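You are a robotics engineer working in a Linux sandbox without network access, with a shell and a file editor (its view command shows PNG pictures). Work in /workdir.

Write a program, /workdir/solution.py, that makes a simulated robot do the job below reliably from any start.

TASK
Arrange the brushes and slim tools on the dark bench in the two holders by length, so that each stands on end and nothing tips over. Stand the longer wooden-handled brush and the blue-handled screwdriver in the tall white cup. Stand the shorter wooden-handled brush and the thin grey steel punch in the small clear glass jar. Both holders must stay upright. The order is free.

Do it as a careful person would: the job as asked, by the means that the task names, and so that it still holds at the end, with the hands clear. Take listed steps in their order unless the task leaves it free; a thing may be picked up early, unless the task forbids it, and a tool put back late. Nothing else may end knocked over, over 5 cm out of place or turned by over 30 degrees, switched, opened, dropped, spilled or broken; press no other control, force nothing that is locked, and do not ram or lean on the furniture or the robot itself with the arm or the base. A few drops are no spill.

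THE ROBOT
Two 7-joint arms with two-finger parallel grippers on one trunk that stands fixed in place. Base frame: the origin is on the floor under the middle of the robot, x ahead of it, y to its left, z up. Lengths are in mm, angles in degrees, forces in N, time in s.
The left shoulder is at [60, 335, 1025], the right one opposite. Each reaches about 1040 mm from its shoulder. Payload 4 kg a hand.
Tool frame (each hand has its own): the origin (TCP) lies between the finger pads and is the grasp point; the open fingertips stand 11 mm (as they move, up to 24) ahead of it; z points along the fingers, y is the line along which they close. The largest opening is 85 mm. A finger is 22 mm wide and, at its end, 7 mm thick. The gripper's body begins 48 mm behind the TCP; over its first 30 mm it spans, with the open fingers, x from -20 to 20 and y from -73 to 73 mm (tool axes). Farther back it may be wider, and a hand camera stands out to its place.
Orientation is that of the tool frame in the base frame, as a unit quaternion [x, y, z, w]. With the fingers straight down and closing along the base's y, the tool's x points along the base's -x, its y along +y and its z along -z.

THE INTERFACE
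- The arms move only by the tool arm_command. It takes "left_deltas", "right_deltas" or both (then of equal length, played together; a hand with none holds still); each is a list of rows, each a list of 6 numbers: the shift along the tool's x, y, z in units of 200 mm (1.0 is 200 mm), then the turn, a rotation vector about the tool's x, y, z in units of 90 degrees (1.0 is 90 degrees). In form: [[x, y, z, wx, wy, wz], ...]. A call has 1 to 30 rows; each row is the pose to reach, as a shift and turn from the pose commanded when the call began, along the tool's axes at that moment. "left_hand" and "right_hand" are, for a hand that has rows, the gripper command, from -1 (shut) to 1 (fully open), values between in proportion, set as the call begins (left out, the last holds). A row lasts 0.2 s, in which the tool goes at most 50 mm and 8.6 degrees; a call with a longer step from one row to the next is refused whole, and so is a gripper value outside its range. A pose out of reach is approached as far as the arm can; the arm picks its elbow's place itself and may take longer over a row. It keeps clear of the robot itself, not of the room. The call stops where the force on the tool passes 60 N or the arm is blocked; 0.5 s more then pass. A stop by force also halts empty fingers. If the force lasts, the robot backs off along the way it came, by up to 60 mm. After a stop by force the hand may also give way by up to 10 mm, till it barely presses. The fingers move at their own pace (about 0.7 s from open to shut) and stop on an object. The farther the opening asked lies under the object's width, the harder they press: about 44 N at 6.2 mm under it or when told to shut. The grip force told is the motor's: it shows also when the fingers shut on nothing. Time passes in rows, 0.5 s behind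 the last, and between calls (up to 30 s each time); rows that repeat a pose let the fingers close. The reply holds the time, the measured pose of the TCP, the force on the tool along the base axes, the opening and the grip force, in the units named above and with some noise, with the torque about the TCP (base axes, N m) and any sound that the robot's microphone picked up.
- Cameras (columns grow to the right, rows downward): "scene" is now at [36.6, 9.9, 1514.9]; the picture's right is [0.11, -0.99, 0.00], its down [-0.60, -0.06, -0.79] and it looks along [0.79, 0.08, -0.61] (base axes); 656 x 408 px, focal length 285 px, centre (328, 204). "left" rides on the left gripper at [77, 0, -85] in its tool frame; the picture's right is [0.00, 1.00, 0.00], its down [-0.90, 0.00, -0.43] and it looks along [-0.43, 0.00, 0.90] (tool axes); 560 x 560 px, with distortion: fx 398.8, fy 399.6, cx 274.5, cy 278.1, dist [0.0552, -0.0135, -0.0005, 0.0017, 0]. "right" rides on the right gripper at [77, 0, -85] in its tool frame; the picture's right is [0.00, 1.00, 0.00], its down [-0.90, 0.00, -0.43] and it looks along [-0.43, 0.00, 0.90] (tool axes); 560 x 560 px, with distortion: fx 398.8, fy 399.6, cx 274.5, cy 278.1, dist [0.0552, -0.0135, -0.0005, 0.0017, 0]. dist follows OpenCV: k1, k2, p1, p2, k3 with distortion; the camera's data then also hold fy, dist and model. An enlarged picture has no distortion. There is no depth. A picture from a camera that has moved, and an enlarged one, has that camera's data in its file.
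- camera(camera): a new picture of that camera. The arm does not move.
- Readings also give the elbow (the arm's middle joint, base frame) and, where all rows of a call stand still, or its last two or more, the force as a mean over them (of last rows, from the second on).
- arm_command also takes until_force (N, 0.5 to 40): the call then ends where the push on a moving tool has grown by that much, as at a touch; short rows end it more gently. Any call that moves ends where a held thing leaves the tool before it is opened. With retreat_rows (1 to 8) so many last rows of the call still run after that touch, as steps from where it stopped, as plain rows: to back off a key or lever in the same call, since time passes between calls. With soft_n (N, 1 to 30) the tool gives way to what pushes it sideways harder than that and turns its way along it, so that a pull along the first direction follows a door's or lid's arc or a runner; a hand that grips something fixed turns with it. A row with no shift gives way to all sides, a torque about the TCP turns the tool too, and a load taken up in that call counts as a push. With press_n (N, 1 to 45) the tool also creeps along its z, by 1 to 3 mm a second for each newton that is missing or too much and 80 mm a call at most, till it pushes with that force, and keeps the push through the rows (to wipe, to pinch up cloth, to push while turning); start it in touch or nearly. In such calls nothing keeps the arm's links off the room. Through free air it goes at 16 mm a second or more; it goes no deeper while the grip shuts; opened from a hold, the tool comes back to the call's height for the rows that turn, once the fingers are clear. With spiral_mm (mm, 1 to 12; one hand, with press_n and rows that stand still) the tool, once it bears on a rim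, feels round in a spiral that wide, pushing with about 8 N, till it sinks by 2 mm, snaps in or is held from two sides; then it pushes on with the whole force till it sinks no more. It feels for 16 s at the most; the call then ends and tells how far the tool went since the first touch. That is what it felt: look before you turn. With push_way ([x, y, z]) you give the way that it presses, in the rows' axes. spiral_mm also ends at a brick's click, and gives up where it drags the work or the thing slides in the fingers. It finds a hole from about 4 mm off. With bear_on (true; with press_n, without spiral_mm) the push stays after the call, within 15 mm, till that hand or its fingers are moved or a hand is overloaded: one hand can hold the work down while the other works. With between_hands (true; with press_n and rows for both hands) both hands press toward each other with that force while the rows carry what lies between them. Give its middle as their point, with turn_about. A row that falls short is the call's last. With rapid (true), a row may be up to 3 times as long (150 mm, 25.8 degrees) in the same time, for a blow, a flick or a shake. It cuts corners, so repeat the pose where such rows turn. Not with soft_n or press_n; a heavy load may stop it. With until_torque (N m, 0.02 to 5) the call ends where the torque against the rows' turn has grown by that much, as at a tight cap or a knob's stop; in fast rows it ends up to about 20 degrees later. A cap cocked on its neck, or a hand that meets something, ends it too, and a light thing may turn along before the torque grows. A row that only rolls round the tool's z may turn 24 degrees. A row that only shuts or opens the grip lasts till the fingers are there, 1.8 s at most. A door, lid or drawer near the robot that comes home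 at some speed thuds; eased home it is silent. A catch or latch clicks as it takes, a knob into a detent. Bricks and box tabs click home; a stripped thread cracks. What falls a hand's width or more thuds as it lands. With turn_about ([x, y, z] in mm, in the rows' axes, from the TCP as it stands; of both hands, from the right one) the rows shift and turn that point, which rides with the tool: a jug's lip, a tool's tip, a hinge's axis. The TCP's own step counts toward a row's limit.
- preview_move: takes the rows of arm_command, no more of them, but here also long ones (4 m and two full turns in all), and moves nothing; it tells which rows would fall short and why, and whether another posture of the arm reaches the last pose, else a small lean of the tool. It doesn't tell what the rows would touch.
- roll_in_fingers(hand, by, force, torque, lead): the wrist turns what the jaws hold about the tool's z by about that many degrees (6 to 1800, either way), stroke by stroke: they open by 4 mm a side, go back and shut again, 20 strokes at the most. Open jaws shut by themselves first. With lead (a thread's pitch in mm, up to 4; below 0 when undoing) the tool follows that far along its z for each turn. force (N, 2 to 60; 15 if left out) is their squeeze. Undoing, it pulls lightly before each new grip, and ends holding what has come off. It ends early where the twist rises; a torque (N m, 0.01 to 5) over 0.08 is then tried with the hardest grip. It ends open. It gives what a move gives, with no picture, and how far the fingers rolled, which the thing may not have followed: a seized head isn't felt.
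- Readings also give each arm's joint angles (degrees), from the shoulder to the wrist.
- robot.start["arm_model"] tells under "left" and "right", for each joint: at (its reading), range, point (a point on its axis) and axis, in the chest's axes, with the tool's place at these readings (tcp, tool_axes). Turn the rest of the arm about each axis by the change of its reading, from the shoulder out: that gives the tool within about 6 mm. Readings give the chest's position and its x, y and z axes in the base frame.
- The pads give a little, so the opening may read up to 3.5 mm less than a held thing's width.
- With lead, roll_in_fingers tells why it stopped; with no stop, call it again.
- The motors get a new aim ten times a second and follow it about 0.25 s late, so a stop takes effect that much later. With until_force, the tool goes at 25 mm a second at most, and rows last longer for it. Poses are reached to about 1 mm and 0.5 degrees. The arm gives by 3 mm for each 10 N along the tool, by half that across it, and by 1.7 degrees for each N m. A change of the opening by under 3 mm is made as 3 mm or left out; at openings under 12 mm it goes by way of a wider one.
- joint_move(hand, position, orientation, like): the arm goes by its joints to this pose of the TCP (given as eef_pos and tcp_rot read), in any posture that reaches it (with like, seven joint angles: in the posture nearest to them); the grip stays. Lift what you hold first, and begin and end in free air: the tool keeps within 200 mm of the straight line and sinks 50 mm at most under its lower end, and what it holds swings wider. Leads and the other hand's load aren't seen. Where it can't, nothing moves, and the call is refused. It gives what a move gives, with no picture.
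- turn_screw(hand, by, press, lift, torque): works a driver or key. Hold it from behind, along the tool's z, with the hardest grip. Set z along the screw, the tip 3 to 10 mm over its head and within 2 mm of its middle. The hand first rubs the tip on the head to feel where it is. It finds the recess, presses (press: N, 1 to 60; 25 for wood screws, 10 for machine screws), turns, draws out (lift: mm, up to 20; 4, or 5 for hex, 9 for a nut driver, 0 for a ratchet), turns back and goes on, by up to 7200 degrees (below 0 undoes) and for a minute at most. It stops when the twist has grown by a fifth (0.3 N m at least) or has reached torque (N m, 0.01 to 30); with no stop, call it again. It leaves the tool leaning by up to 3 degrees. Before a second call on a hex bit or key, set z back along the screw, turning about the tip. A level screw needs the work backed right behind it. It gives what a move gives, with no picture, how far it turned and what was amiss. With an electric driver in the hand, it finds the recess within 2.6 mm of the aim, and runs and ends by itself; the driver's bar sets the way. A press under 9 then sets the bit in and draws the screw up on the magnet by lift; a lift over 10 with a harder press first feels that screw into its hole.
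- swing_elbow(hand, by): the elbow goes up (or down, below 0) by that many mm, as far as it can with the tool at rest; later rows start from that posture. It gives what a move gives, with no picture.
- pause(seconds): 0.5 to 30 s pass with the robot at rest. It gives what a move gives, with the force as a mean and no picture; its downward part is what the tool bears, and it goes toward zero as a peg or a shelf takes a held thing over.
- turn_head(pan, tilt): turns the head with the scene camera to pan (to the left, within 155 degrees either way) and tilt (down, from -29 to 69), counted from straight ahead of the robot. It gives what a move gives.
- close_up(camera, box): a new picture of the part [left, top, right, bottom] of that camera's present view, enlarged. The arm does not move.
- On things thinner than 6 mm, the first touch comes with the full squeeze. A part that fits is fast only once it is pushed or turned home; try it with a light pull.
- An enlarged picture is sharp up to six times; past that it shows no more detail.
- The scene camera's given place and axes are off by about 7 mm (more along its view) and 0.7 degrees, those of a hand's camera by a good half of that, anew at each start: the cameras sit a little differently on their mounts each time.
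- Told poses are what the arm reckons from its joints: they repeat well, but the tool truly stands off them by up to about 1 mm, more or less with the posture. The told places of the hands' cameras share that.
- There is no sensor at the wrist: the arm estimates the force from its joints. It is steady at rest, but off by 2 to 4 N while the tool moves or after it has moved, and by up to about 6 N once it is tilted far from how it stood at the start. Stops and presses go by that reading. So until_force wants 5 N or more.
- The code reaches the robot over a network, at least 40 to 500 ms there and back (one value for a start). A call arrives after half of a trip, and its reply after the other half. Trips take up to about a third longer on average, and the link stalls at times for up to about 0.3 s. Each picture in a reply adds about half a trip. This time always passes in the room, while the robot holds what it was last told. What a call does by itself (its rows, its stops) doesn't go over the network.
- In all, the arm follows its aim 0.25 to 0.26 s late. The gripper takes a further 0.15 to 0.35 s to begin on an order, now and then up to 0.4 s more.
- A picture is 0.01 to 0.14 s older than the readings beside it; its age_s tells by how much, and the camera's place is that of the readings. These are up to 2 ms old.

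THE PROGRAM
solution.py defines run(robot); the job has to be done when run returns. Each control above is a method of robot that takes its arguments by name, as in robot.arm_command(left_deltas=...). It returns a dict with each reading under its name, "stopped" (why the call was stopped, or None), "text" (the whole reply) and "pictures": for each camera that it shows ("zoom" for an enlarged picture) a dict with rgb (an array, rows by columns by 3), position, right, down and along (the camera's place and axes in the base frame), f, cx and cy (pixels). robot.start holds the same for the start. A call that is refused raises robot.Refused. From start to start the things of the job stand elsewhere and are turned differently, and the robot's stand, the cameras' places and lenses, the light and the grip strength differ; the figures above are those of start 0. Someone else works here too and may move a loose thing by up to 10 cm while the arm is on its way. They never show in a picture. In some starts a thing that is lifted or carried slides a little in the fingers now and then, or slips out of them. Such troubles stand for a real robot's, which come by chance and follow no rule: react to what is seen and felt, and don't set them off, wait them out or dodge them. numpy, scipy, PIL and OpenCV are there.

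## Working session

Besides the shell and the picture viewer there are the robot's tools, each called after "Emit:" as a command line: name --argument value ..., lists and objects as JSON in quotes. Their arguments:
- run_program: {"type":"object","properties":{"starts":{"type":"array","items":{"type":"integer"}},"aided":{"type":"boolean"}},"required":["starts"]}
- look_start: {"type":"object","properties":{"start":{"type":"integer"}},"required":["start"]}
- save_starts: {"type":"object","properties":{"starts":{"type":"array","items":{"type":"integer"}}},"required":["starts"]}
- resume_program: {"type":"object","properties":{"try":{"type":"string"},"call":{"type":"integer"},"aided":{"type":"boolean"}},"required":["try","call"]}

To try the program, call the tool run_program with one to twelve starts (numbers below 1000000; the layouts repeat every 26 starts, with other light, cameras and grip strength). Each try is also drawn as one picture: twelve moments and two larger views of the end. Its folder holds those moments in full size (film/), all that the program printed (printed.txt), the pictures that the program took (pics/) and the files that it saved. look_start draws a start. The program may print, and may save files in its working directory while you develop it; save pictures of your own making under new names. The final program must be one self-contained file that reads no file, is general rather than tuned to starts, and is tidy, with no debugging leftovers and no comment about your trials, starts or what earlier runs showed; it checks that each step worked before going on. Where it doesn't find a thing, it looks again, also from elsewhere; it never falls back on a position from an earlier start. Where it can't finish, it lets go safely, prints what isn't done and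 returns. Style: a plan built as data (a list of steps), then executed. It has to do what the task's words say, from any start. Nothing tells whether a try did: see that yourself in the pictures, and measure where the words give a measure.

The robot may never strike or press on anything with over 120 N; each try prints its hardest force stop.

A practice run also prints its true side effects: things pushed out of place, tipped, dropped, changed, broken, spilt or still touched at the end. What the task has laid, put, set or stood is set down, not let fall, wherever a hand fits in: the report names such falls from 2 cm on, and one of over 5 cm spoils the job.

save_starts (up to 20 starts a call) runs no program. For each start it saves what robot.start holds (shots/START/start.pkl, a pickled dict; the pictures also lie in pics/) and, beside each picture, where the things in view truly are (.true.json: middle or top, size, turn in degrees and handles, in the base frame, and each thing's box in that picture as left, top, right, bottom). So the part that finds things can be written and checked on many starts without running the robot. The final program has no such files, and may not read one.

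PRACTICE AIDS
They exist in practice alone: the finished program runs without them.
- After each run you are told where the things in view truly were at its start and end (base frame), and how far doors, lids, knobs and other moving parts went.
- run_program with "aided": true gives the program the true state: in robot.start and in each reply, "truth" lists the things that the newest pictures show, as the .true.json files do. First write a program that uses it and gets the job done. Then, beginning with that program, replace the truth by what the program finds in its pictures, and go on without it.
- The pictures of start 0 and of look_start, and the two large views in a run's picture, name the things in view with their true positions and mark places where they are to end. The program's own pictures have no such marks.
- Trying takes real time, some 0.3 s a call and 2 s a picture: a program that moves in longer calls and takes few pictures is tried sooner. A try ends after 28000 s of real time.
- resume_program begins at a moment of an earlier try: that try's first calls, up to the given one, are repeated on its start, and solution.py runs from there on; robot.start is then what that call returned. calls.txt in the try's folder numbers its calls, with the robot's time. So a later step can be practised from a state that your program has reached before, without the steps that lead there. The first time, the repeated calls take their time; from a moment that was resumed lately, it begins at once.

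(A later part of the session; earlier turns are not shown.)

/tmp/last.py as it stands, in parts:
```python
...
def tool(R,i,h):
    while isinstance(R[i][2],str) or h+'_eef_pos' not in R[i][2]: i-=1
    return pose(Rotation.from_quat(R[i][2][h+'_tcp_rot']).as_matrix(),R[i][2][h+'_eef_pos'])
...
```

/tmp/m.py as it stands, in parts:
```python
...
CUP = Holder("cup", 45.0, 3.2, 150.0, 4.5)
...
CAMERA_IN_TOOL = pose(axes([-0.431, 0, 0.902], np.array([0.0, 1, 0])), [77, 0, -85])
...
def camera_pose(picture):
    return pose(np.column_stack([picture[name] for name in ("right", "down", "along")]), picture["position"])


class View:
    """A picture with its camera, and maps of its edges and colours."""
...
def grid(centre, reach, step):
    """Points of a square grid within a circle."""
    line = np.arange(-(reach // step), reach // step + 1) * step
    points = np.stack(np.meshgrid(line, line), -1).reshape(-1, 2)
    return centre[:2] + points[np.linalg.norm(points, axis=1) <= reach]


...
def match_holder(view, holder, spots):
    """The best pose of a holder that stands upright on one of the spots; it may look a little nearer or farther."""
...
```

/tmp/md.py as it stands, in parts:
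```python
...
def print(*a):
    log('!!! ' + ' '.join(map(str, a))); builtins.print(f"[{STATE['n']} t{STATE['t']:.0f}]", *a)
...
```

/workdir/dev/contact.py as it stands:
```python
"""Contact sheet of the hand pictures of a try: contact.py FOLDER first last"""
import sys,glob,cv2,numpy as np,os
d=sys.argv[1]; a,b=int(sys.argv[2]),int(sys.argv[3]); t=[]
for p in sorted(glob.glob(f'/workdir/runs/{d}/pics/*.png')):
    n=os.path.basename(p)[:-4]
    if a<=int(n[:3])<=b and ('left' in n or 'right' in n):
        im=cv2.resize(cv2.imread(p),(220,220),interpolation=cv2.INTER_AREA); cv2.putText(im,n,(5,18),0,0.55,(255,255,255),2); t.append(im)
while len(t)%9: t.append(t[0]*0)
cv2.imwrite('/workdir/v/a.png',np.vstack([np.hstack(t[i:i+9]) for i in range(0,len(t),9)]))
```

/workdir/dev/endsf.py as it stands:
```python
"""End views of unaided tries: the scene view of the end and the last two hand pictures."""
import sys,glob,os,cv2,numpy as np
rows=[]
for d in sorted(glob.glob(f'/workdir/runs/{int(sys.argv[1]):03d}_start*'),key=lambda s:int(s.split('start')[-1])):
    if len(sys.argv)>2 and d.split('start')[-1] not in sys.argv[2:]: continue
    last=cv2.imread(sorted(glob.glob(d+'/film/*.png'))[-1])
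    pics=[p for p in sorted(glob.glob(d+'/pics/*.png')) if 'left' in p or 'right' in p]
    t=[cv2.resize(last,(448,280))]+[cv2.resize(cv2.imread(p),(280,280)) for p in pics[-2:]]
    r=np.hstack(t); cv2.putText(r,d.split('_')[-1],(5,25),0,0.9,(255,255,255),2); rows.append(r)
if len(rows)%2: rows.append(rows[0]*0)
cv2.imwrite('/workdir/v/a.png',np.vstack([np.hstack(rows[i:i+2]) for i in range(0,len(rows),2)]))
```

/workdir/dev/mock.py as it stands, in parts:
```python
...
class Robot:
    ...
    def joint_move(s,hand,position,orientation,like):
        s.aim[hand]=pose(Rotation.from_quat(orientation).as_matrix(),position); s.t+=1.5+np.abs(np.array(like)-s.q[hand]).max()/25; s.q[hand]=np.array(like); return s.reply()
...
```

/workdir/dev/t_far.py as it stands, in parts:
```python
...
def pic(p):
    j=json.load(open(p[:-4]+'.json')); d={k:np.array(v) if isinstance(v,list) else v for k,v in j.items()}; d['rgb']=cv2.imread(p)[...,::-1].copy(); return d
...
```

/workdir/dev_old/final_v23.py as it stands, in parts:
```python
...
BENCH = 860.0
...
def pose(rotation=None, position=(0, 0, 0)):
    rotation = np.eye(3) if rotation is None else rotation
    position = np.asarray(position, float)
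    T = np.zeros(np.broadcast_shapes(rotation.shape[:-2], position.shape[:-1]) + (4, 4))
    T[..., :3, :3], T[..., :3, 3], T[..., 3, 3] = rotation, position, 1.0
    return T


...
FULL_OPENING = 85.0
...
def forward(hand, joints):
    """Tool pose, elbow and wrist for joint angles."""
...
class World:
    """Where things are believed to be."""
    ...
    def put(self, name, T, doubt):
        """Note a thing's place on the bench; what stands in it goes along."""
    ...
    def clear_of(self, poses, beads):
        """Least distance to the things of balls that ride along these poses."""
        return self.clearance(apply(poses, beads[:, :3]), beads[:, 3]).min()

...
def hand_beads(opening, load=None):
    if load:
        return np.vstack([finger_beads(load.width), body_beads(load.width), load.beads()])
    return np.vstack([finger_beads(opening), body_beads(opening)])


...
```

View /workdir/v/ends38.png

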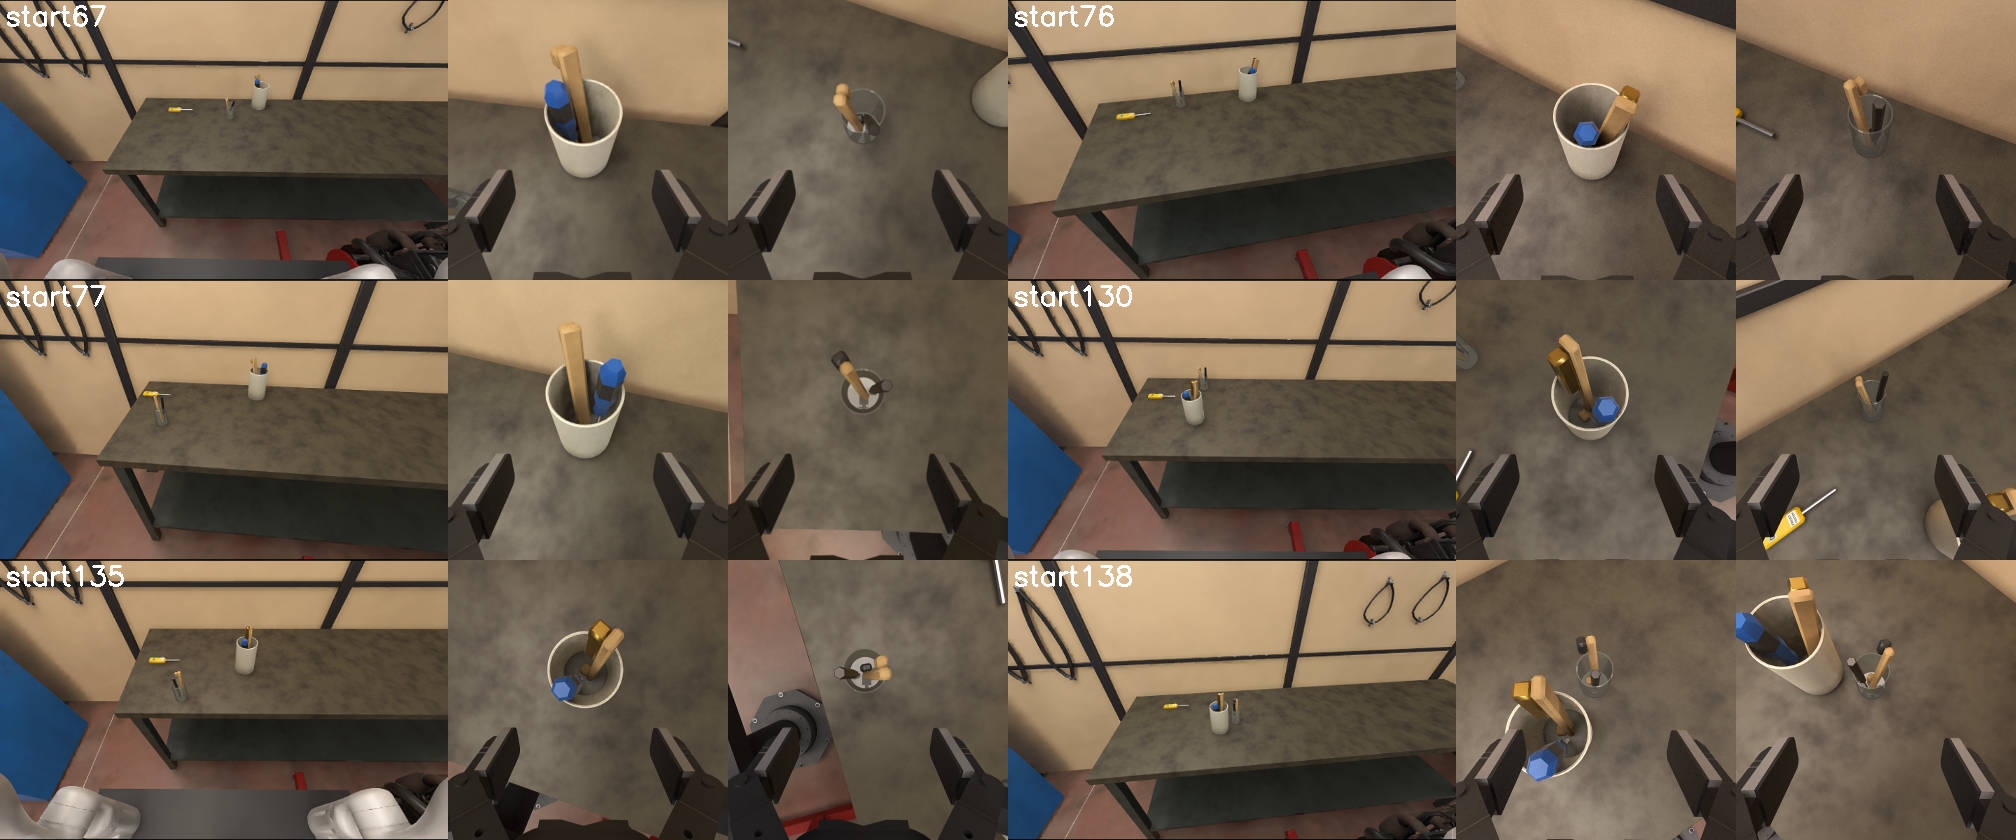

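View /workdir/v/b.png

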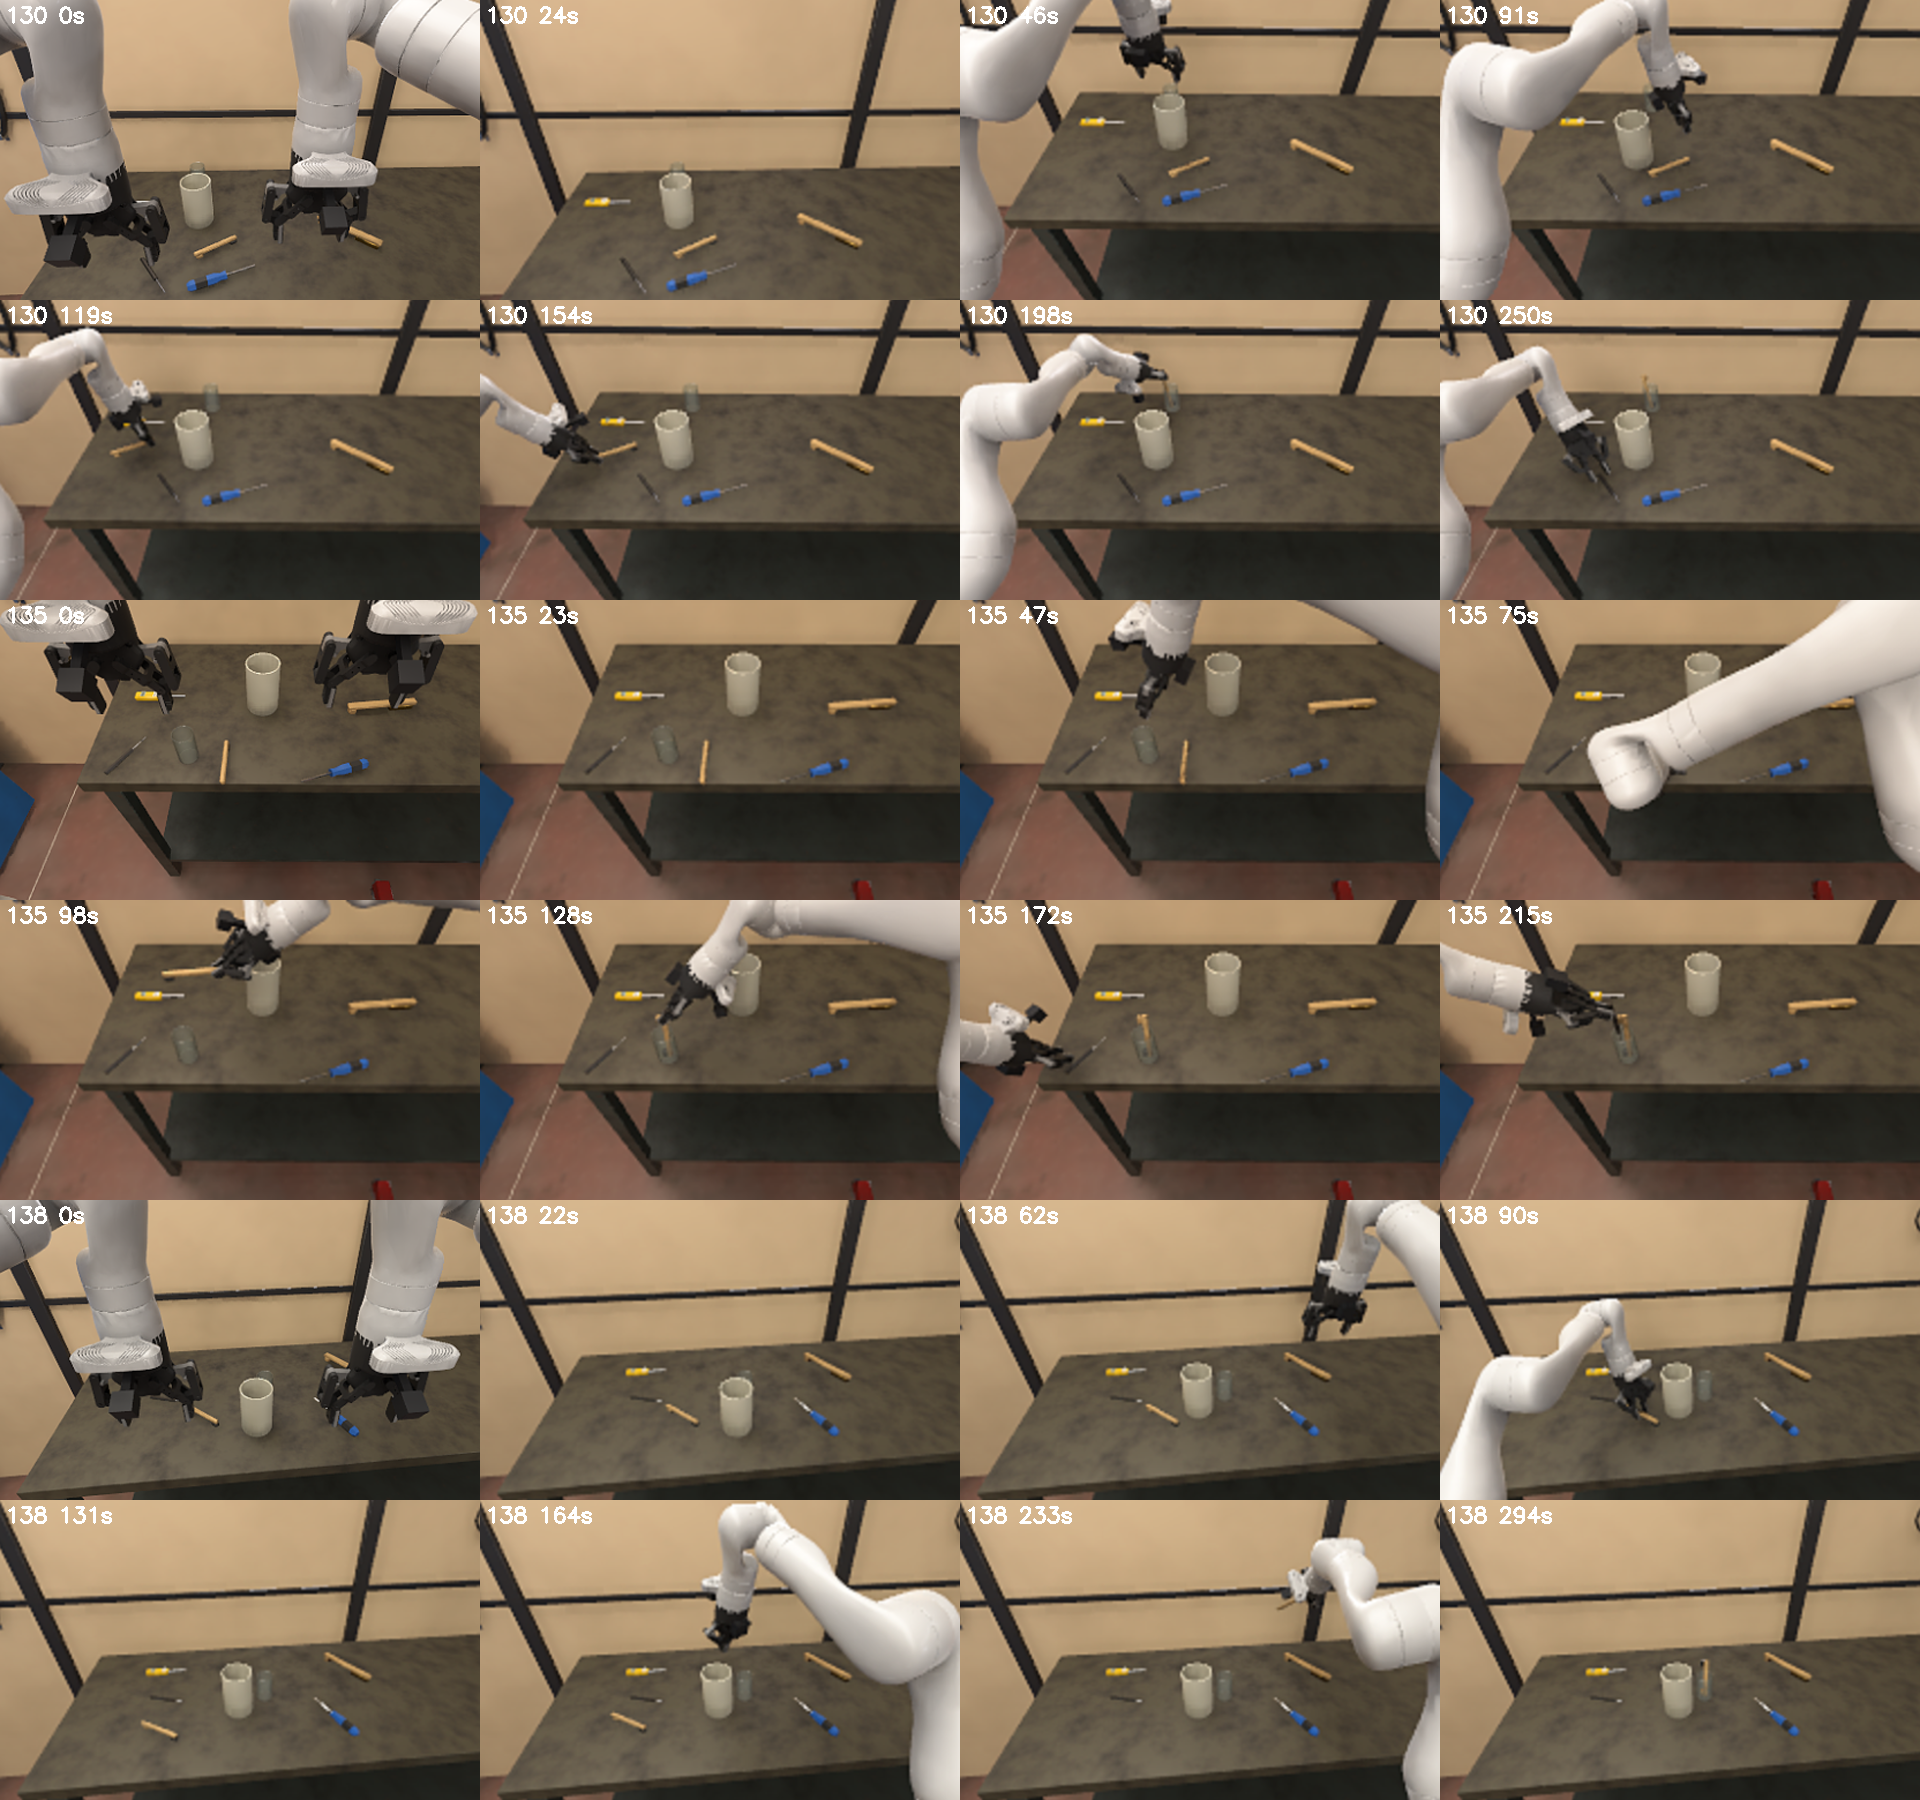

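```bash
cd /workdir; OMP_NUM_THREADS=1 python3 - <<'E'
import sys; sys.path[:0]=['/tmp','/workdir/dev']
from t_far import *
import os
for s,old,new,lim in ((130,(780,150),(693,187),60),(135,(695,-9),(681,-96),200),(138,(625,-54),(703,-3),45)):
    print('start',s)
    for f in sorted(glob.glob(f'/workdir/runs/038_start{s}/pics/*.png')):
        n=os.path.basename(f)[:-4]
        if not ('left' in n or 'right' in n) or not (0<int(n[:3])<=lim) or (s==135 and int(n[:3])<85): continue
        p=pic(f); v=View(p); tool=camera_pose(p)@np.linalg.inv(CAMERA_IN_TOOL)
        q=[match_holder(v,CUP,grid(np.array(c,float),8,2))[0] for c in (old,new)]
        print('  ',n,'tcp',tool[:3,3].round(),'cup at old/new place',np.round(q,2))
E
```

```text
start 130
   027_left tcp [ 711.  152. 1133.] cup at old/new place [0.82 0.09]
   030_left tcp [ 854.  176. 1054.] cup at old/new place [0.07 0.11]
   036_left tcp [ 624.  138. 1018.] cup at old/new place [0.06 0.5 ]
   039_left tcp [ 653.  217. 1133.] cup at old/new place [0.04 0.82]
   042_left tcp [ 674.   47. 1019.] cup at old/new place [0.04 0.22]
   046_left tcp [674.  45. 929.] cup at old/new place [0.03 0.06]
   054_left tcp [ 673.   12. 1018.] cup at old/new place [0.03 0.1 ]
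start 135
   090_left tcp [ 457.  373. 1016.] cup at old/new place [0. 0.]
   093_left tcp [457. 374. 926.] cup at old/new place [0. 0.]
   101_left tcp [ 523.  341. 1016.] cup at old/new place [0. 0.]
   105_left tcp [ 506.  296. 1052.] cup at old/new place [0.22 0.01]
   111_left tcp [ 468.  246. 1092.] cup at old/new place [0.43 0.06]
   113_left tcp [ 467.  247. 1093.] cup at old/new place [0.43 0.12]
   115_left tcp [ 483.  205. 1093.] cup at old/new place [0.46 0.09]
   118_left tcp [ 483.  204. 1047.] cup at old/new place [0.35 0.12]
   130_left tcp [ 487.  231. 1074.] cup at old/new place [0. 0.]
   138_right tcp [ 625. -349.  984.] cup at old/new place [0. 0.]
   142_right tcp [ 670. -270. 1018.] cup at old/new place [0. 0.]
   145_right tcp [ 670. -270.  928.] cup at old/new place [0. 0.]
   152_right tcp [ 671. -269. 1018.] cup at old/new place [0. 0.]
   157_right tcp [ 649.  -33. 1134.] cup at old/new place [0.82 0.06]
   160_right tcp [ 488.  132. 1073.] cup at old/new place [0.16 0.02]
   164_right tcp [ 651. -383.  983.] cup at old/new place [0. 0.]
   168_right tcp [ 684. -420. 1018.] cup at old/new place [0.   0.05]
   171_right tcp [ 684. -420.  928.] cup at old/new place [0. 0.]
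   177_right tcp [ 684. -419. 1019.] cup at old/new place [0.   0.02]
   183_right tcp [ 713. -142. 1171.] cup at old/new place [0.07 0.79]
   186_right tcp [ 660. -152. 1212.] cup at old/new place [0.07 0.29]
   188_right tcp [ 662. -149. 1219.] cup at old/new place [0.1 0.3]
   191_right tcp [ 676. -107. 1219.] cup at old/new place [0.09 0.  ]
   193_right tcp [ 676. -107. 1143.] cup at old/new place [0.14 0.52]
start 138
   026_right tcp [ 579.  -77. 1133.] cup at old/new place [0.84 0.05]
   029_right tcp [ 643.   72. 1019.] cup at old/new place [0.04 0.48]
   031_right tcp [ 657.  -26. 1134.] cup at old/new place [0.04 0.85]
   044_left tcp [ 629.  133. 1018.] cup at old/new place [0.08 0.28]
```

```bash
cd /workdir; for s in 138 130; do echo == $s; sed -n 14,36p runs/038_start$s/calls.txt | tr '\n' ';'; echo; done; echo == 135; sed -n 125,165p runs/038_start135/calls.txt | tr '\n' ';'; echo; ls runs/038_start135/pics | grep png | tr '\n' ' '; echo; ls -d runs/02[89]* runs/03[01]*; cat runs/031*/solution.py | tail -40; cat runs/031*/printed.txt | head -30
```

```text
== 138
14 24.2 s close_up;15 24.5 s close_up;16 31.9 s joint_move;17 34.1 s joint_move;18 36.3 s joint_move;19 38.4 s joint_move;20 38.6 s camera;21 46.6 s joint_move;22 46.8 s camera;23 51.5 s joint_move;24 51.7 s camera;25 62.3 s joint_move;26 64.5 s joint_move;27 66.8 s joint_move;28 69.0 s joint_move;29 72.0 s joint_move;30 74.9 s joint_move;31 77.7 s joint_move;32 78.8 s joint_move;33 79.0 s camera;34 83.5 s arm_command;35 85.2 s arm_command;36 85.3 s camera;
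== 130
14 29.8 s close_up;15 30.5 s close_up;16 31.2 s close_up;17 32.0 s close_up;18 40.3 s joint_move;19 43.6 s joint_move;20 46.3 s joint_move;21 46.8 s camera;22 53.5 s joint_move;23 54.0 s camera;24 58.3 s joint_move;25 61.0 s joint_move;26 63.8 s joint_move;27 65.4 s joint_move;28 65.9 s camera;29 72.1 s joint_move;30 72.7 s camera;31 84.0 s joint_move;32 84.5 s camera;33 90.9 s arm_command;34 92.9 s arm_command;35 93.4 s camera;36 98.0 s arm_command;
== 135
125 299.6 s camera;126 304.7 s joint_move;127 305.0 s camera;128 312.5 s joint_move;129 314.9 s joint_move;130 316.1 s joint_move;131 316.3 s camera;132 320.4 s joint_move;133 322.3 s joint_move;134 322.6 s camera;135 326.0 s arm_command;136 327.8 s arm_command;137 328.0 s camera;138 331.7 s arm_command;139 333.4 s arm_command;140 335.3 s arm_command;141 337.2 s arm_command;142 339.0 s arm_command;143 339.2 s camera;144 343.8 s joint_move;145 347.4 s joint_move;146 350.9 s joint_move;147 354.5 s joint_move;148 354.7 s camera;149 358.3 s joint_move;150 359.6 s joint_move;151 359.8 s camera;152 361.6 s joint_move;153 361.8 s camera;154 363.9 s arm_command;155 364.2 s camera;156 369.5 s arm_command;157 369.7 s camera;158 374.8 s arm_command;159 378.1 s arm_command;160 382.2 s arm_command;161 383.9 s arm_command;162 387.0 s arm_command;163 388.8 s joint_move;164 392.0 s joint_move;165 395.3 s joint_move;
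000_left.png 000_right.png 000_scene.png 013_scene.png 014_zoom.png 015_zoom.png 016_zoom.png 017_zoom.png 018_zoom.png 019_zoom.png 026_right.png 029_right.png 033_right.png 037_right.png 045_right.png 055_right.png 064_right.png 066_right.png 069_right.png 081_right.png 090_left.png 093_left.png 101_left.png 105_left.png 111_left.png 113_left.png 115_left.png 118_left.png 130_left.png 138_right.png 142_right.png 145_right.png 152_right.png 157_right.png 160_right.png 164_right.png 168_right.png 171_right.png 177_right.png 183_right.png 186_right.png 188_right.png 191_right.png 193_right.png 205_right.png 210_right.png 213_right.png 220_right.png 224_right.png 228_right.png 230_right.png 233_right.png 245_right.png 247_right.png 249_right.png 
runs/028_start13
runs/029_start13
runs/030_start13
runs/031_start13
def run(robot):
    s = robot.start
    print({k: s[k] for k in ("t", "right_eef_pos", "right_tcp_rot", "right_joint angles", "right_wrist_force", "right_width") if k in s})
    r = robot.camera(camera="scene")
    print([t for t in r.get("truth", []) if "cup" in str(t)][:1] if isinstance(r.get("truth"), list) else r.get("truth"))
{'t': 196.0, 'right_eef_pos': [842.8, -92.2, 1096.8], 'right_tcp_rot': [0.942, 0.141, 0.301, -0.046], 'right_joint angles': [16.2, 51.9, -2.2, 26.4, 1.8, 66.2, -0.1], 'right_wrist_force': [0.5, 1.6, -0.2], 'right_width': 25.6}
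[{'name': 'condensate cup', 'centre': [844.0, -196.0, 935.0], 'size': [90.0, 88.0, 150.0], 'yaw': -16.0, 'tilt': 0, 'foot_top_z': [860.0, 1010.0]}]
```

```bash
cd /workdir; cat > solution.py <<'E'
def run(robot):
    s = robot.start
    print({k: s[k] for k in s if k.split("_", 1)[-1] in ("eef_pos", "tcp_rot", "joint angles", "wrist_force", "width")})
    print(s["text"][-300:])
    r = robot.camera(camera="scene")
    print([t for t in r.get("truth", []) if "cup" in t["name"]])
E
```

```text
(no output)
```

Emit:
resume_program --try "038_start138" --call 21 --aided true

```text
start 138: the program ran to its end; ended at 47 s after 1 calls; force stops 0; side effects: none; picture: runs/039_start138/film.png
truly, at the start (base frame, mm): paste brush middle [677.0, 112.0, 872.0], turned -130.0 degrees; catch jar middle [754.0, -92.0, 905.0], turned -11.0 degrees; pin punch middle [765.0, 224.0, 865.0], turned -107.0 degrees; brass brush middle [867.0, -414.0, 875.0], turned -145.0 degrees; condensate cup middle [625.0, -54.0, 935.0], turned 179.0 degrees; screwdriver middle [634.0, -296.0, 872.0], turned 27.0 degrees
truly, at the end (base frame, mm): paste brush middle [677.0, 112.0, 872.0], turned -130.0 degrees; catch jar middle [754.0, -92.0, 905.0], turned -11.0 degrees; pin punch middle [765.0, 224.0, 865.0], turned -107.0 degrees; condensate cup middle [704.0, -2.0, 935.0], turned 177.0 degrees; screwdriver middle [634.0, -296.0, 872.0], turned 27.0 degrees; frost tester middle [920.0, 257.0, 869.0], turned 0.0 degrees
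{'left_eef_pos': [90.9, 689.0, 1177.6], 'left_tcp_rot': [0.738, 0.675, -0.001, -0.001], 'left_wrist_force': [-0.4, 1.4, -0.3], 'left_width': 85.2, 'left_joint angles': [-82.2, 6.6, 3.5, 75.3, -0.3, 98.1, 0.7], 'right_eef_pos': [642.8, 71.6, 1019.0], 'right_tcp_rot': [0.897, 0.415, 0.139, -0.065], 'right_wrist_force': [1.4, 1.8, 1.0], 'right_width': 85.2, 'right_joint angles': [31.6, 46.1, -1.4, 44.4, -4.5, 72.6, 17.9]}
 [-0.21, 0.18, -0.04]
right_width: 85.2
right_gripper_force: 0.0
right_joint angles: [31.6, 46.1, -1.4, 44.4, -4.5, 72.6, 17.9]
right_elbow: [321.1, -176.1, 1317.1]
chest position: [0.0, -0.1, 1024.7]
chest axes: [[1.0, 0.0001, 0.0], [-0.0001, 1.0, 0.0], [0.0, 0.0, 1.0]]
head pan, tilt: [-5.0, 35.4]
[{'name': 'condensate cup', 'centre': [704.0, -2.0, 935.0], 'size': [90.0, 88.0, 150.0], 'yaw': 177.0, 'tilt': 0, 'foot_top_z': [860.0, 1010.0]}]
```

```bash
cd /workdir; cp dev_old/final_v23.py solution.py; cat >> solution.py <<'E'


def run(robot):
    world = World()
    world.put("cup", pose(None, [625.0, -54.0, BENCH]), 0)
    s = robot.start
    r = robot.pause(seconds=0.5)
    first, last = np.array(r["right_joint angles"]), np.array([31.6, 46.1, -1.4, 44.4, -4.5, 72.6, 17.9])
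    beads = hand_beads(FULL_OPENING)
    for share in np.linspace(0, 1, 17):
        q = first + share * (last - first)
        T = forward("right", q)[0]
        if share:
            r = robot.joint_move(hand="right", position=T[:3, 3].tolist(), like=q.tolist(),
                                 orientation=Rotation.from_matrix(T[:3, :3]).as_quat().tolist())
        seen = robot.camera(camera="scene")
        cup = [(t["centre"], t["tilt"]) for t in seen["truth"] if "cup" in t["name"]]
        now = pose(Rotation.from_quat(r["right_tcp_rot"]).as_matrix(), r["right_eef_pos"])
        print(round(share, 2), r["right_eef_pos"], "gap", round(float(world.clear_of(now[None], beads))), "force", r["right_wrist_force"], cup)
E
```

```text
(no output)
```

Emit:
resume_program --try "038_start138" --call 20 --aided true

```text
start 138: the program ran to its end; ended at 62 s after 34 calls; force stops 0; side effects: drain cup is still touched; picture: runs/040_start138/film.png
truly, at the start (base frame, mm): paste brush middle [677.0, 112.0, 872.0], turned -130.0 degrees; catch jar middle [754.0, -92.0, 905.0], turned -11.0 degrees; pin punch middle [765.0, 224.0, 865.0], turned -107.0 degrees; brass brush middle [867.0, -414.0, 875.0], turned -145.0 degrees; condensate cup middle [625.0, -54.0, 935.0], turned 179.0 degrees; screwdriver middle [634.0, -296.0, 872.0], turned 27.0 degrees
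truly, at the end (base frame, mm): paste brush middle [677.0, 112.0, 872.0], turned -130.0 degrees; catch jar middle [754.0, -92.0, 905.0], turned -11.0 degrees; pin punch middle [765.0, 224.0, 865.0], turned -107.0 degrees; condensate cup middle [699.0, 4.0, 935.0], turned 177.0 degrees; screwdriver middle [634.0, -296.0, 872.0], turned 27.0 degrees; frost tester middle [920.0, 257.0, 869.0], turned 0.0 degrees
0.0 [579.7, -77.1, 1134.0] gap 114 force [1.9, 0.7, 0.9] [([625.0, -54.0, 935.0], 0)]
0.06 [586.4, -74.0, 1128.1] gap 107 force [3.0, 0.8, 0.7] [([625.0, -54.0, 935.0], 0)]
0.12 [592.0, -64.8, 1123.3] gap 100 force [2.0, -1.1, 1.0] [([625.0, -54.0, 935.0], 0)]
0.19 [596.8, -54.6, 1117.7] gap 94 force [3.0, 0.2, 1.9] [([625.0, -54.0, 935.0], 0)]
0.25 [602.2, -46.2, 1111.0] gap 88 force [1.9, 1.2, 1.5] [([625.0, -54.0, 935.0], 0)]
0.31 [606.9, -36.8, 1105.2] gap 84 force [2.0, 1.0, -0.1] [([625.0, -54.0, 935.0], 0)]
0.38 [611.1, -27.7, 1098.9] gap 80 force [1.6, -0.3, 0.4] [([625.0, -54.0, 935.0], 0)]
0.44 [616.4, -18.0, 1091.5] gap 73 force [2.8, 0.6, -0.2] [([625.0, -54.0, 935.0], 0)]
0.5 [620.6, -9.1, 1083.3] gap 64 force [1.7, 1.3, 0.1] [([625.0, -54.0, 935.0], 0)]
0.56 [624.2, 0.5, 1076.7] gap 55 force [1.6, 0.4, -0.5] [([625.0, -54.0, 935.0], 0)]
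0.62 [628.0, 9.8, 1068.9] gap 45 force [3.0, 1.4, 0.7] [([678.0, -13.0, 935.0], 0)]
0.69 [631.0, 18.5, 1061.4] gap 38 force [1.5, 0.9, 1.0] [([700.0, 4.0, 935.0], 0)]
0.75 [633.9, 28.9, 1053.2] gap 33 force [0.7, -0.2, 0.7] [([700.0, 4.0, 935.0], 0)]
0.81 [637.0, 37.8, 1044.8] gap 32 force [2.8, -0.2, 1.5] [([700.0, 4.0, 935.0], 0)]
0.88 [639.4, 46.7, 1036.4] gap 35 force [2.9, 0.3, 1.9] [([700.0, 4.0, 935.0], 0)]
0.94 [641.8, 56.2, 1028.3] gap 42 force [2.7, 1.3, 0.8] [([700.0, 4.0, 935.0], 0)]
1.0 [643.9, 65.3, 1019.7] gap 48 force [2.5, 2.0, 2.2] [([699.0, 4.0, 935.0], 0)]
```

```bash
cd /workdir; cp dev_old/final_v23.py solution.py
```

```text
(no output)
```

```bash
cd /workdir; cmp solution.py dev_old/final_v23.py && echo restored
```

```text
restored
```

Emit:
run_program --starts '[131,132,133,134,136,137,139,140,141,142]'

```text
start 131: the program ran to its end; ended at 624 s after 222 calls; force stops 0; side effects: none; picture: runs/041_start131/film.png
truly, at the start (base frame, mm): paste brush middle [506.0, 182.0, 872.0], turned 52.0 degrees; catch jar middle [768.0, -40.0, 905.0], turned 105.0 degrees; pin punch middle [784.0, 448.0, 865.0], turned 21.0 degrees; brass brush middle [535.0, -380.0, 875.0], turned 72.0 degrees; condensate cup middle [840.0, -198.0, 935.0], turned 173.0 degrees; screwdriver middle [548.0, -231.0, 872.0], turned 0.0 degrees
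truly, at the end (base frame, mm): paste brush middle [779.0, -36.0, 929.0], turned -146.0 degrees; catch jar middle [768.0, -40.0, 905.0], turned 104.0 degrees; pin punch middle [754.0, -46.0, 933.0], turned 34.0 degrees; brass brush middle [860.0, -179.0, 960.0], turned -134.0 degrees; condensate cup middle [840.0, -198.0, 935.0], turned 173.0 degrees; screwdriver middle [831.0, -177.0, 953.0], turned -136.0 degrees
fetch 'short brush' 'jar': the short brush does not lie as the grip was planned
Done: all four stand in their holders.

start 132: the program ran to its end; ended at 903 s after 402 calls; force stops 0; side effects: none; picture: runs/041_start132/film.png
truly, at the start (base frame, mm): paste brush middle [604.0, 350.0, 872.0], turned -81.0 degrees; catch jar middle [895.0, 270.0, 905.0], turned -112.0 degrees; pin punch middle [738.0, 479.0, 865.0], turned -8.0 degrees; brass brush middle [745.0, -203.0, 875.0], turned -14.0 degrees; condensate cup middle [562.0, -71.0, 935.0], turned 5.0 degrees; screwdriver middle [648.0, 71.0, 872.0], turned 94.0 degrees
truly, at the end (base frame, mm): paste brush middle [904.0, 277.0, 929.0], turned -120.0 degrees; catch jar middle [895.0, 270.0, 905.0], turned -112.0 degrees; pin punch middle [881.0, 260.0, 934.0], turned 32.0 degrees; brass brush middle [566.0, -46.0, 960.0], turned -101.0 degrees; condensate cup middle [563.0, -71.0, 935.0], turned 5.0 degrees; screwdriver middle [580.0, -78.0, 950.0], turned -103.0 degrees
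confirm 'jar': the punch is not in the jar
fetch 'punch' 'jar': no grip on the punch serves to stand it in the jar
locate 'punch': the punch is not to be found
locate 'punch': the punch is not to be found
Not done: the punch was not seen to stand in the jar

start 133: the program ran to its end; ended at 529 s after 233 calls; force stops 0; side effects: none; picture: runs/041_start133/film.png
truly, at the start (base frame, mm): paste brush middle [605.0, 371.0, 872.0], turned 73.0 degrees; catch jar middle [681.0, 372.0, 905.0], turned 38.0 degrees; pin punch middle [479.0, 384.0, 865.0], turned 151.0 degrees; brass brush middle [673.0, -178.0, 875.0], turned 13.0 degrees; condensate cup middle [885.0, -138.0, 935.0], turned -154.0 degrees; screwdriver middle [637.0, 241.0, 872.0], turned -23.0 degrees
truly, at the end (base frame, mm): paste brush middle [685.0, 367.0, 930.0], turned 142.0 degrees; catch jar middle [681.0, 372.0, 905.0], turned 38.0 degrees; pin punch middle [686.0, 387.0, 934.0], turned -106.0 degrees; brass brush middle [911.0, -134.0, 959.0], turned -177.0 degrees; condensate cup middle [885.0, -138.0, 935.0], turned -154.0 degrees; screwdriver middle [896.0, -159.0, 954.0], turned -178.0 degrees
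fetch 'short brush' 'jar': the short brush slipped out of the fingers
Done: all four stand in their holders.

start 134: the program ran to its end; ended at 553 s after 218 calls; force stops 0; side effects: none; picture: runs/041_start134/film.png
truly, at the start (base frame, mm): paste brush middle [521.0, 305.0, 872.0], turned 33.0 degrees; catch jar middle [585.0, 195.0, 905.0], turned 60.0 degrees; pin punch middle [808.0, 379.0, 865.0], turned -99.0 degrees; brass brush middle [673.0, -114.0, 875.0], turned 108.0 degrees; condensate cup middle [767.0, 194.0, 935.0], turned -54.0 degrees; screwdriver middle [552.0, 20.0, 872.0], turned 3.0 degrees
truly, at the end (base frame, mm): paste brush middle [585.0, 186.0, 929.0], turned 100.0 degrees; catch jar middle [585.0, 195.0, 905.0], turned 60.0 degrees; pin punch middle [575.0, 208.0, 934.0], turned -60.0 degrees; brass brush middle [780.0, 179.0, 964.0], turned -37.0 degrees; condensate cup middle [767.0, 194.0, 935.0], turned -54.0 degrees; screwdriver middle [752.0, 211.0, 954.0], turned -51.0 degrees
Done: all four stand in their holders.

start 136: the program ran to its end; ended at 494 s after 213 calls; force stops 0; side effects: none; picture: runs/041_start136/film.png
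truly, at the start (base frame, mm): paste brush middle [585.0, 106.0, 872.0], turned -147.0 degrees; catch jar middle [836.0, -143.0, 905.0], turned -57.0 degrees; pin punch middle [514.0, 282.0, 865.0], turned -64.0 degrees; brass brush middle [747.0, -442.0, 875.0], turned 112.0 degrees; condensate cup middle [962.0, -292.0, 935.0], turned -127.0 degrees; screwdriver middle [497.0, -167.0, 872.0], turned 67.0 degrees
truly, at the end (base frame, mm): paste brush middle [842.0, -131.0, 929.0], turned 66.0 degrees; catch jar middle [836.0, -143.0, 905.0], turned -56.0 degrees; pin punch middle [837.0, -159.0, 934.0], turned 82.0 degrees; brass brush middle [967.0, -311.0, 964.0], turned -79.0 degrees; condensate cup middle [962.0, -292.0, 935.0], turned -127.0 degrees; screwdriver middle [936.0, -287.0, 954.0], turned 23.0 degrees
Done: all four stand in their holders.

start 137: the program ran to its end; ended at 480 s after 192 calls; force stops 0; side effects: none; picture: runs/041_start137/film.png
truly, at the start (base frame, mm): paste brush middle [376.0, 391.0, 872.0], turned 49.0 degrees; catch jar middle [306.0, 590.0, 905.0], turned -173.0 degrees; pin punch middle [342.0, 891.0, 865.0], turned 12.0 degrees; brass brush middle [704.0, 435.0, 875.0], turned -91.0 degrees; condensate cup middle [618.0, 599.0, 935.0], turned 81.0 degrees; screwdriver middle [510.0, 513.0, 872.0], turned -26.0 degrees
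truly, at the end (base frame, mm): paste brush middle [317.0, 599.0, 929.0], turned 37.0 degrees; catch jar middle [306.0, 590.0, 905.0], turned -173.0 degrees; pin punch middle [290.0, 589.0, 934.0], turned 2.0 degrees; brass brush middle [639.0, 594.0, 964.0], turned -8.0 degrees; condensate cup middle [619.0, 599.0, 935.0], turned 82.0 degrees; screwdriver middle [621.0, 615.0, 952.0], turned -157.0 degrees
Done: all four stand in their holders.

start 139: the program ran to its end; ended at 571 s after 263 calls; force stops 0; side effects: none; picture: runs/041_start139/film.png
truly, at the start (base frame, mm): paste brush middle [652.0, 11.0, 872.0], turned -136.0 degrees; catch jar middle [828.0, 81.0, 905.0], turned 170.0 degrees; pin punch middle [518.0, 105.0, 865.0], turned 101.0 degrees; brass brush middle [700.0, -378.0, 875.0], turned 65.0 degrees; condensate cup middle [934.0, -162.0, 935.0], turned 169.0 degrees; screwdriver middle [505.0, -224.0, 872.0], turned -87.0 degrees
truly, at the end (base frame, mm): paste brush middle [838.0, 72.0, 929.0], turned -38.0 degrees; catch jar middle [828.0, 81.0, 905.0], turned 169.0 degrees; pin punch middle [813.0, 83.0, 933.0], turned -12.0 degrees; brass brush middle [954.0, -184.0, 960.0], turned 132.0 degrees; condensate cup middle [934.0, -162.0, 935.0], turned 169.0 degrees; screwdriver middle [928.0, -140.0, 954.0], turned -81.0 degrees
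insert 'short brush' 'jar': the short brush slipped out of the fingers
fetch 'short brush' 'jar': the short brush slipped out of the fingers
Done: all four stand in their holders.

start 140: the program ran to its end; ended at 514 s after 230 calls; force stops 0; side effects: none; picture: runs/041_start140/film.png
truly, at the start (base frame, mm): paste brush middle [493.0, 243.0, 872.0], turned 76.0 degrees; catch jar middle [969.0, 139.0, 905.0], turned 46.0 degrees; pin punch middle [592.0, 384.0, 865.0], turned 135.0 degrees; brass brush middle [559.0, -262.0, 875.0], turned 29.0 degrees; condensate cup middle [864.0, -129.0, 935.0], turned -70.0 degrees; screwdriver middle [678.0, 77.0, 872.0], turned -114.0 degrees
truly, at the end (base frame, mm): paste brush middle [968.0, 149.0, 929.0], turned -97.0 degrees; catch jar middle [969.0, 139.0, 905.0], turned 46.0 degrees; pin punch middle [961.0, 138.0, 928.0], turned -22.0 degrees; brass brush middle [887.0, -112.0, 959.0], turned -143.0 degrees; condensate cup middle [864.0, -129.0, 935.0], turned -70.0 degrees; screwdriver middle [846.0, -112.0, 954.0], turned -38.0 degrees
fetch 'short brush' 'jar': the short brush does not lie as the grip was planned
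Done: all four stand in their holders.

start 141: the program ran to its end; ended at 543 s after 230 calls; force stops 0; side effects: none; picture: runs/041_start141/film.png
truly, at the start (base frame, mm): paste brush middle [540.0, 120.0, 872.0], turned 16.0 degrees; catch jar middle [809.0, 115.0, 905.0], turned -153.0 degrees; pin punch middle [806.0, 404.0, 865.0], turned -102.0 degrees; brass brush middle [635.0, -436.0, 875.0], turned -155.0 degrees; condensate cup middle [806.0, -190.0, 935.0], turned 2.0 degrees; screwdriver middle [656.0, -92.0, 872.0], turned -86.0 degrees
truly, at the end (base frame, mm): paste brush middle [807.0, 105.0, 929.0], turned 148.0 degrees; catch jar middle [809.0, 115.0, 905.0], turned -153.0 degrees; pin punch middle [816.0, 115.0, 928.0], turned -162.0 degrees; brass brush middle [822.0, -201.0, 964.0], turned -41.0 degrees; condensate cup middle [806.0, -190.0, 935.0], turned 2.0 degrees; screwdriver middle [790.0, -172.0, 954.0], turned -57.0 degrees
Done: all four stand in their holders.

start 142: the program ran to its end; ended at 945 s after 437 calls; force stops 0; side effects: none; picture: runs/041_start142/film.png
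truly, at the start (base frame, mm): paste brush middle [513.0, 179.0, 872.0], turned 104.0 degrees; catch jar middle [811.0, 22.0, 905.0], turned -82.0 degrees; pin punch middle [625.0, 212.0, 865.0], turned 166.0 degrees; brass brush middle [614.0, -213.0, 875.0], turned 105.0 degrees; condensate cup middle [577.0, -25.0, 935.0], turned -29.0 degrees; screwdriver middle [461.0, -171.0, 872.0], turned -98.0 degrees
truly, at the end (base frame, mm): paste brush middle [820.0, 28.0, 929.0], turned 35.0 degrees; catch jar middle [811.0, 22.0, 905.0], turned -82.0 degrees; pin punch middle [796.0, 15.0, 934.0], turned 26.0 degrees; brass brush middle [597.0, 75.0, 960.0], turned -126.0 degrees; condensate cup middle [579.0, 51.0, 935.0], turned -19.0 degrees; screwdriver middle [559.0, 39.0, 954.0], turned -28.0 degrees
fetch 'short brush' 'jar': the short brush slipped out of the fingers
insert 'punch' 'jar': the jar seems to have moved
Done: all four stand in their holders.
```

```bash
cd /workdir; OMP_NUM_THREADS=1 python3 dev/endsf.py 41; python3 -c "
import cv2; im=cv2.imread('/workdir/v/a.png'); cv2.imwrite('/workdir/v/ends41.png',cv2.resize(im,None,fx=.8,fy=.8,interpolation=cv2.INTER_AREA))"; python3 dev/contact.py 041_start132 110 260;  python3 -c "
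import cv2; im=cv2.imread('/workdir/v/a.png'); cv2.imwrite('/workdir/v/a.png',cv2.resize(im,None,fx=.85,fy=.85,interpolation=cv2.INTER_AREA))"
```

```text
(no output)
```

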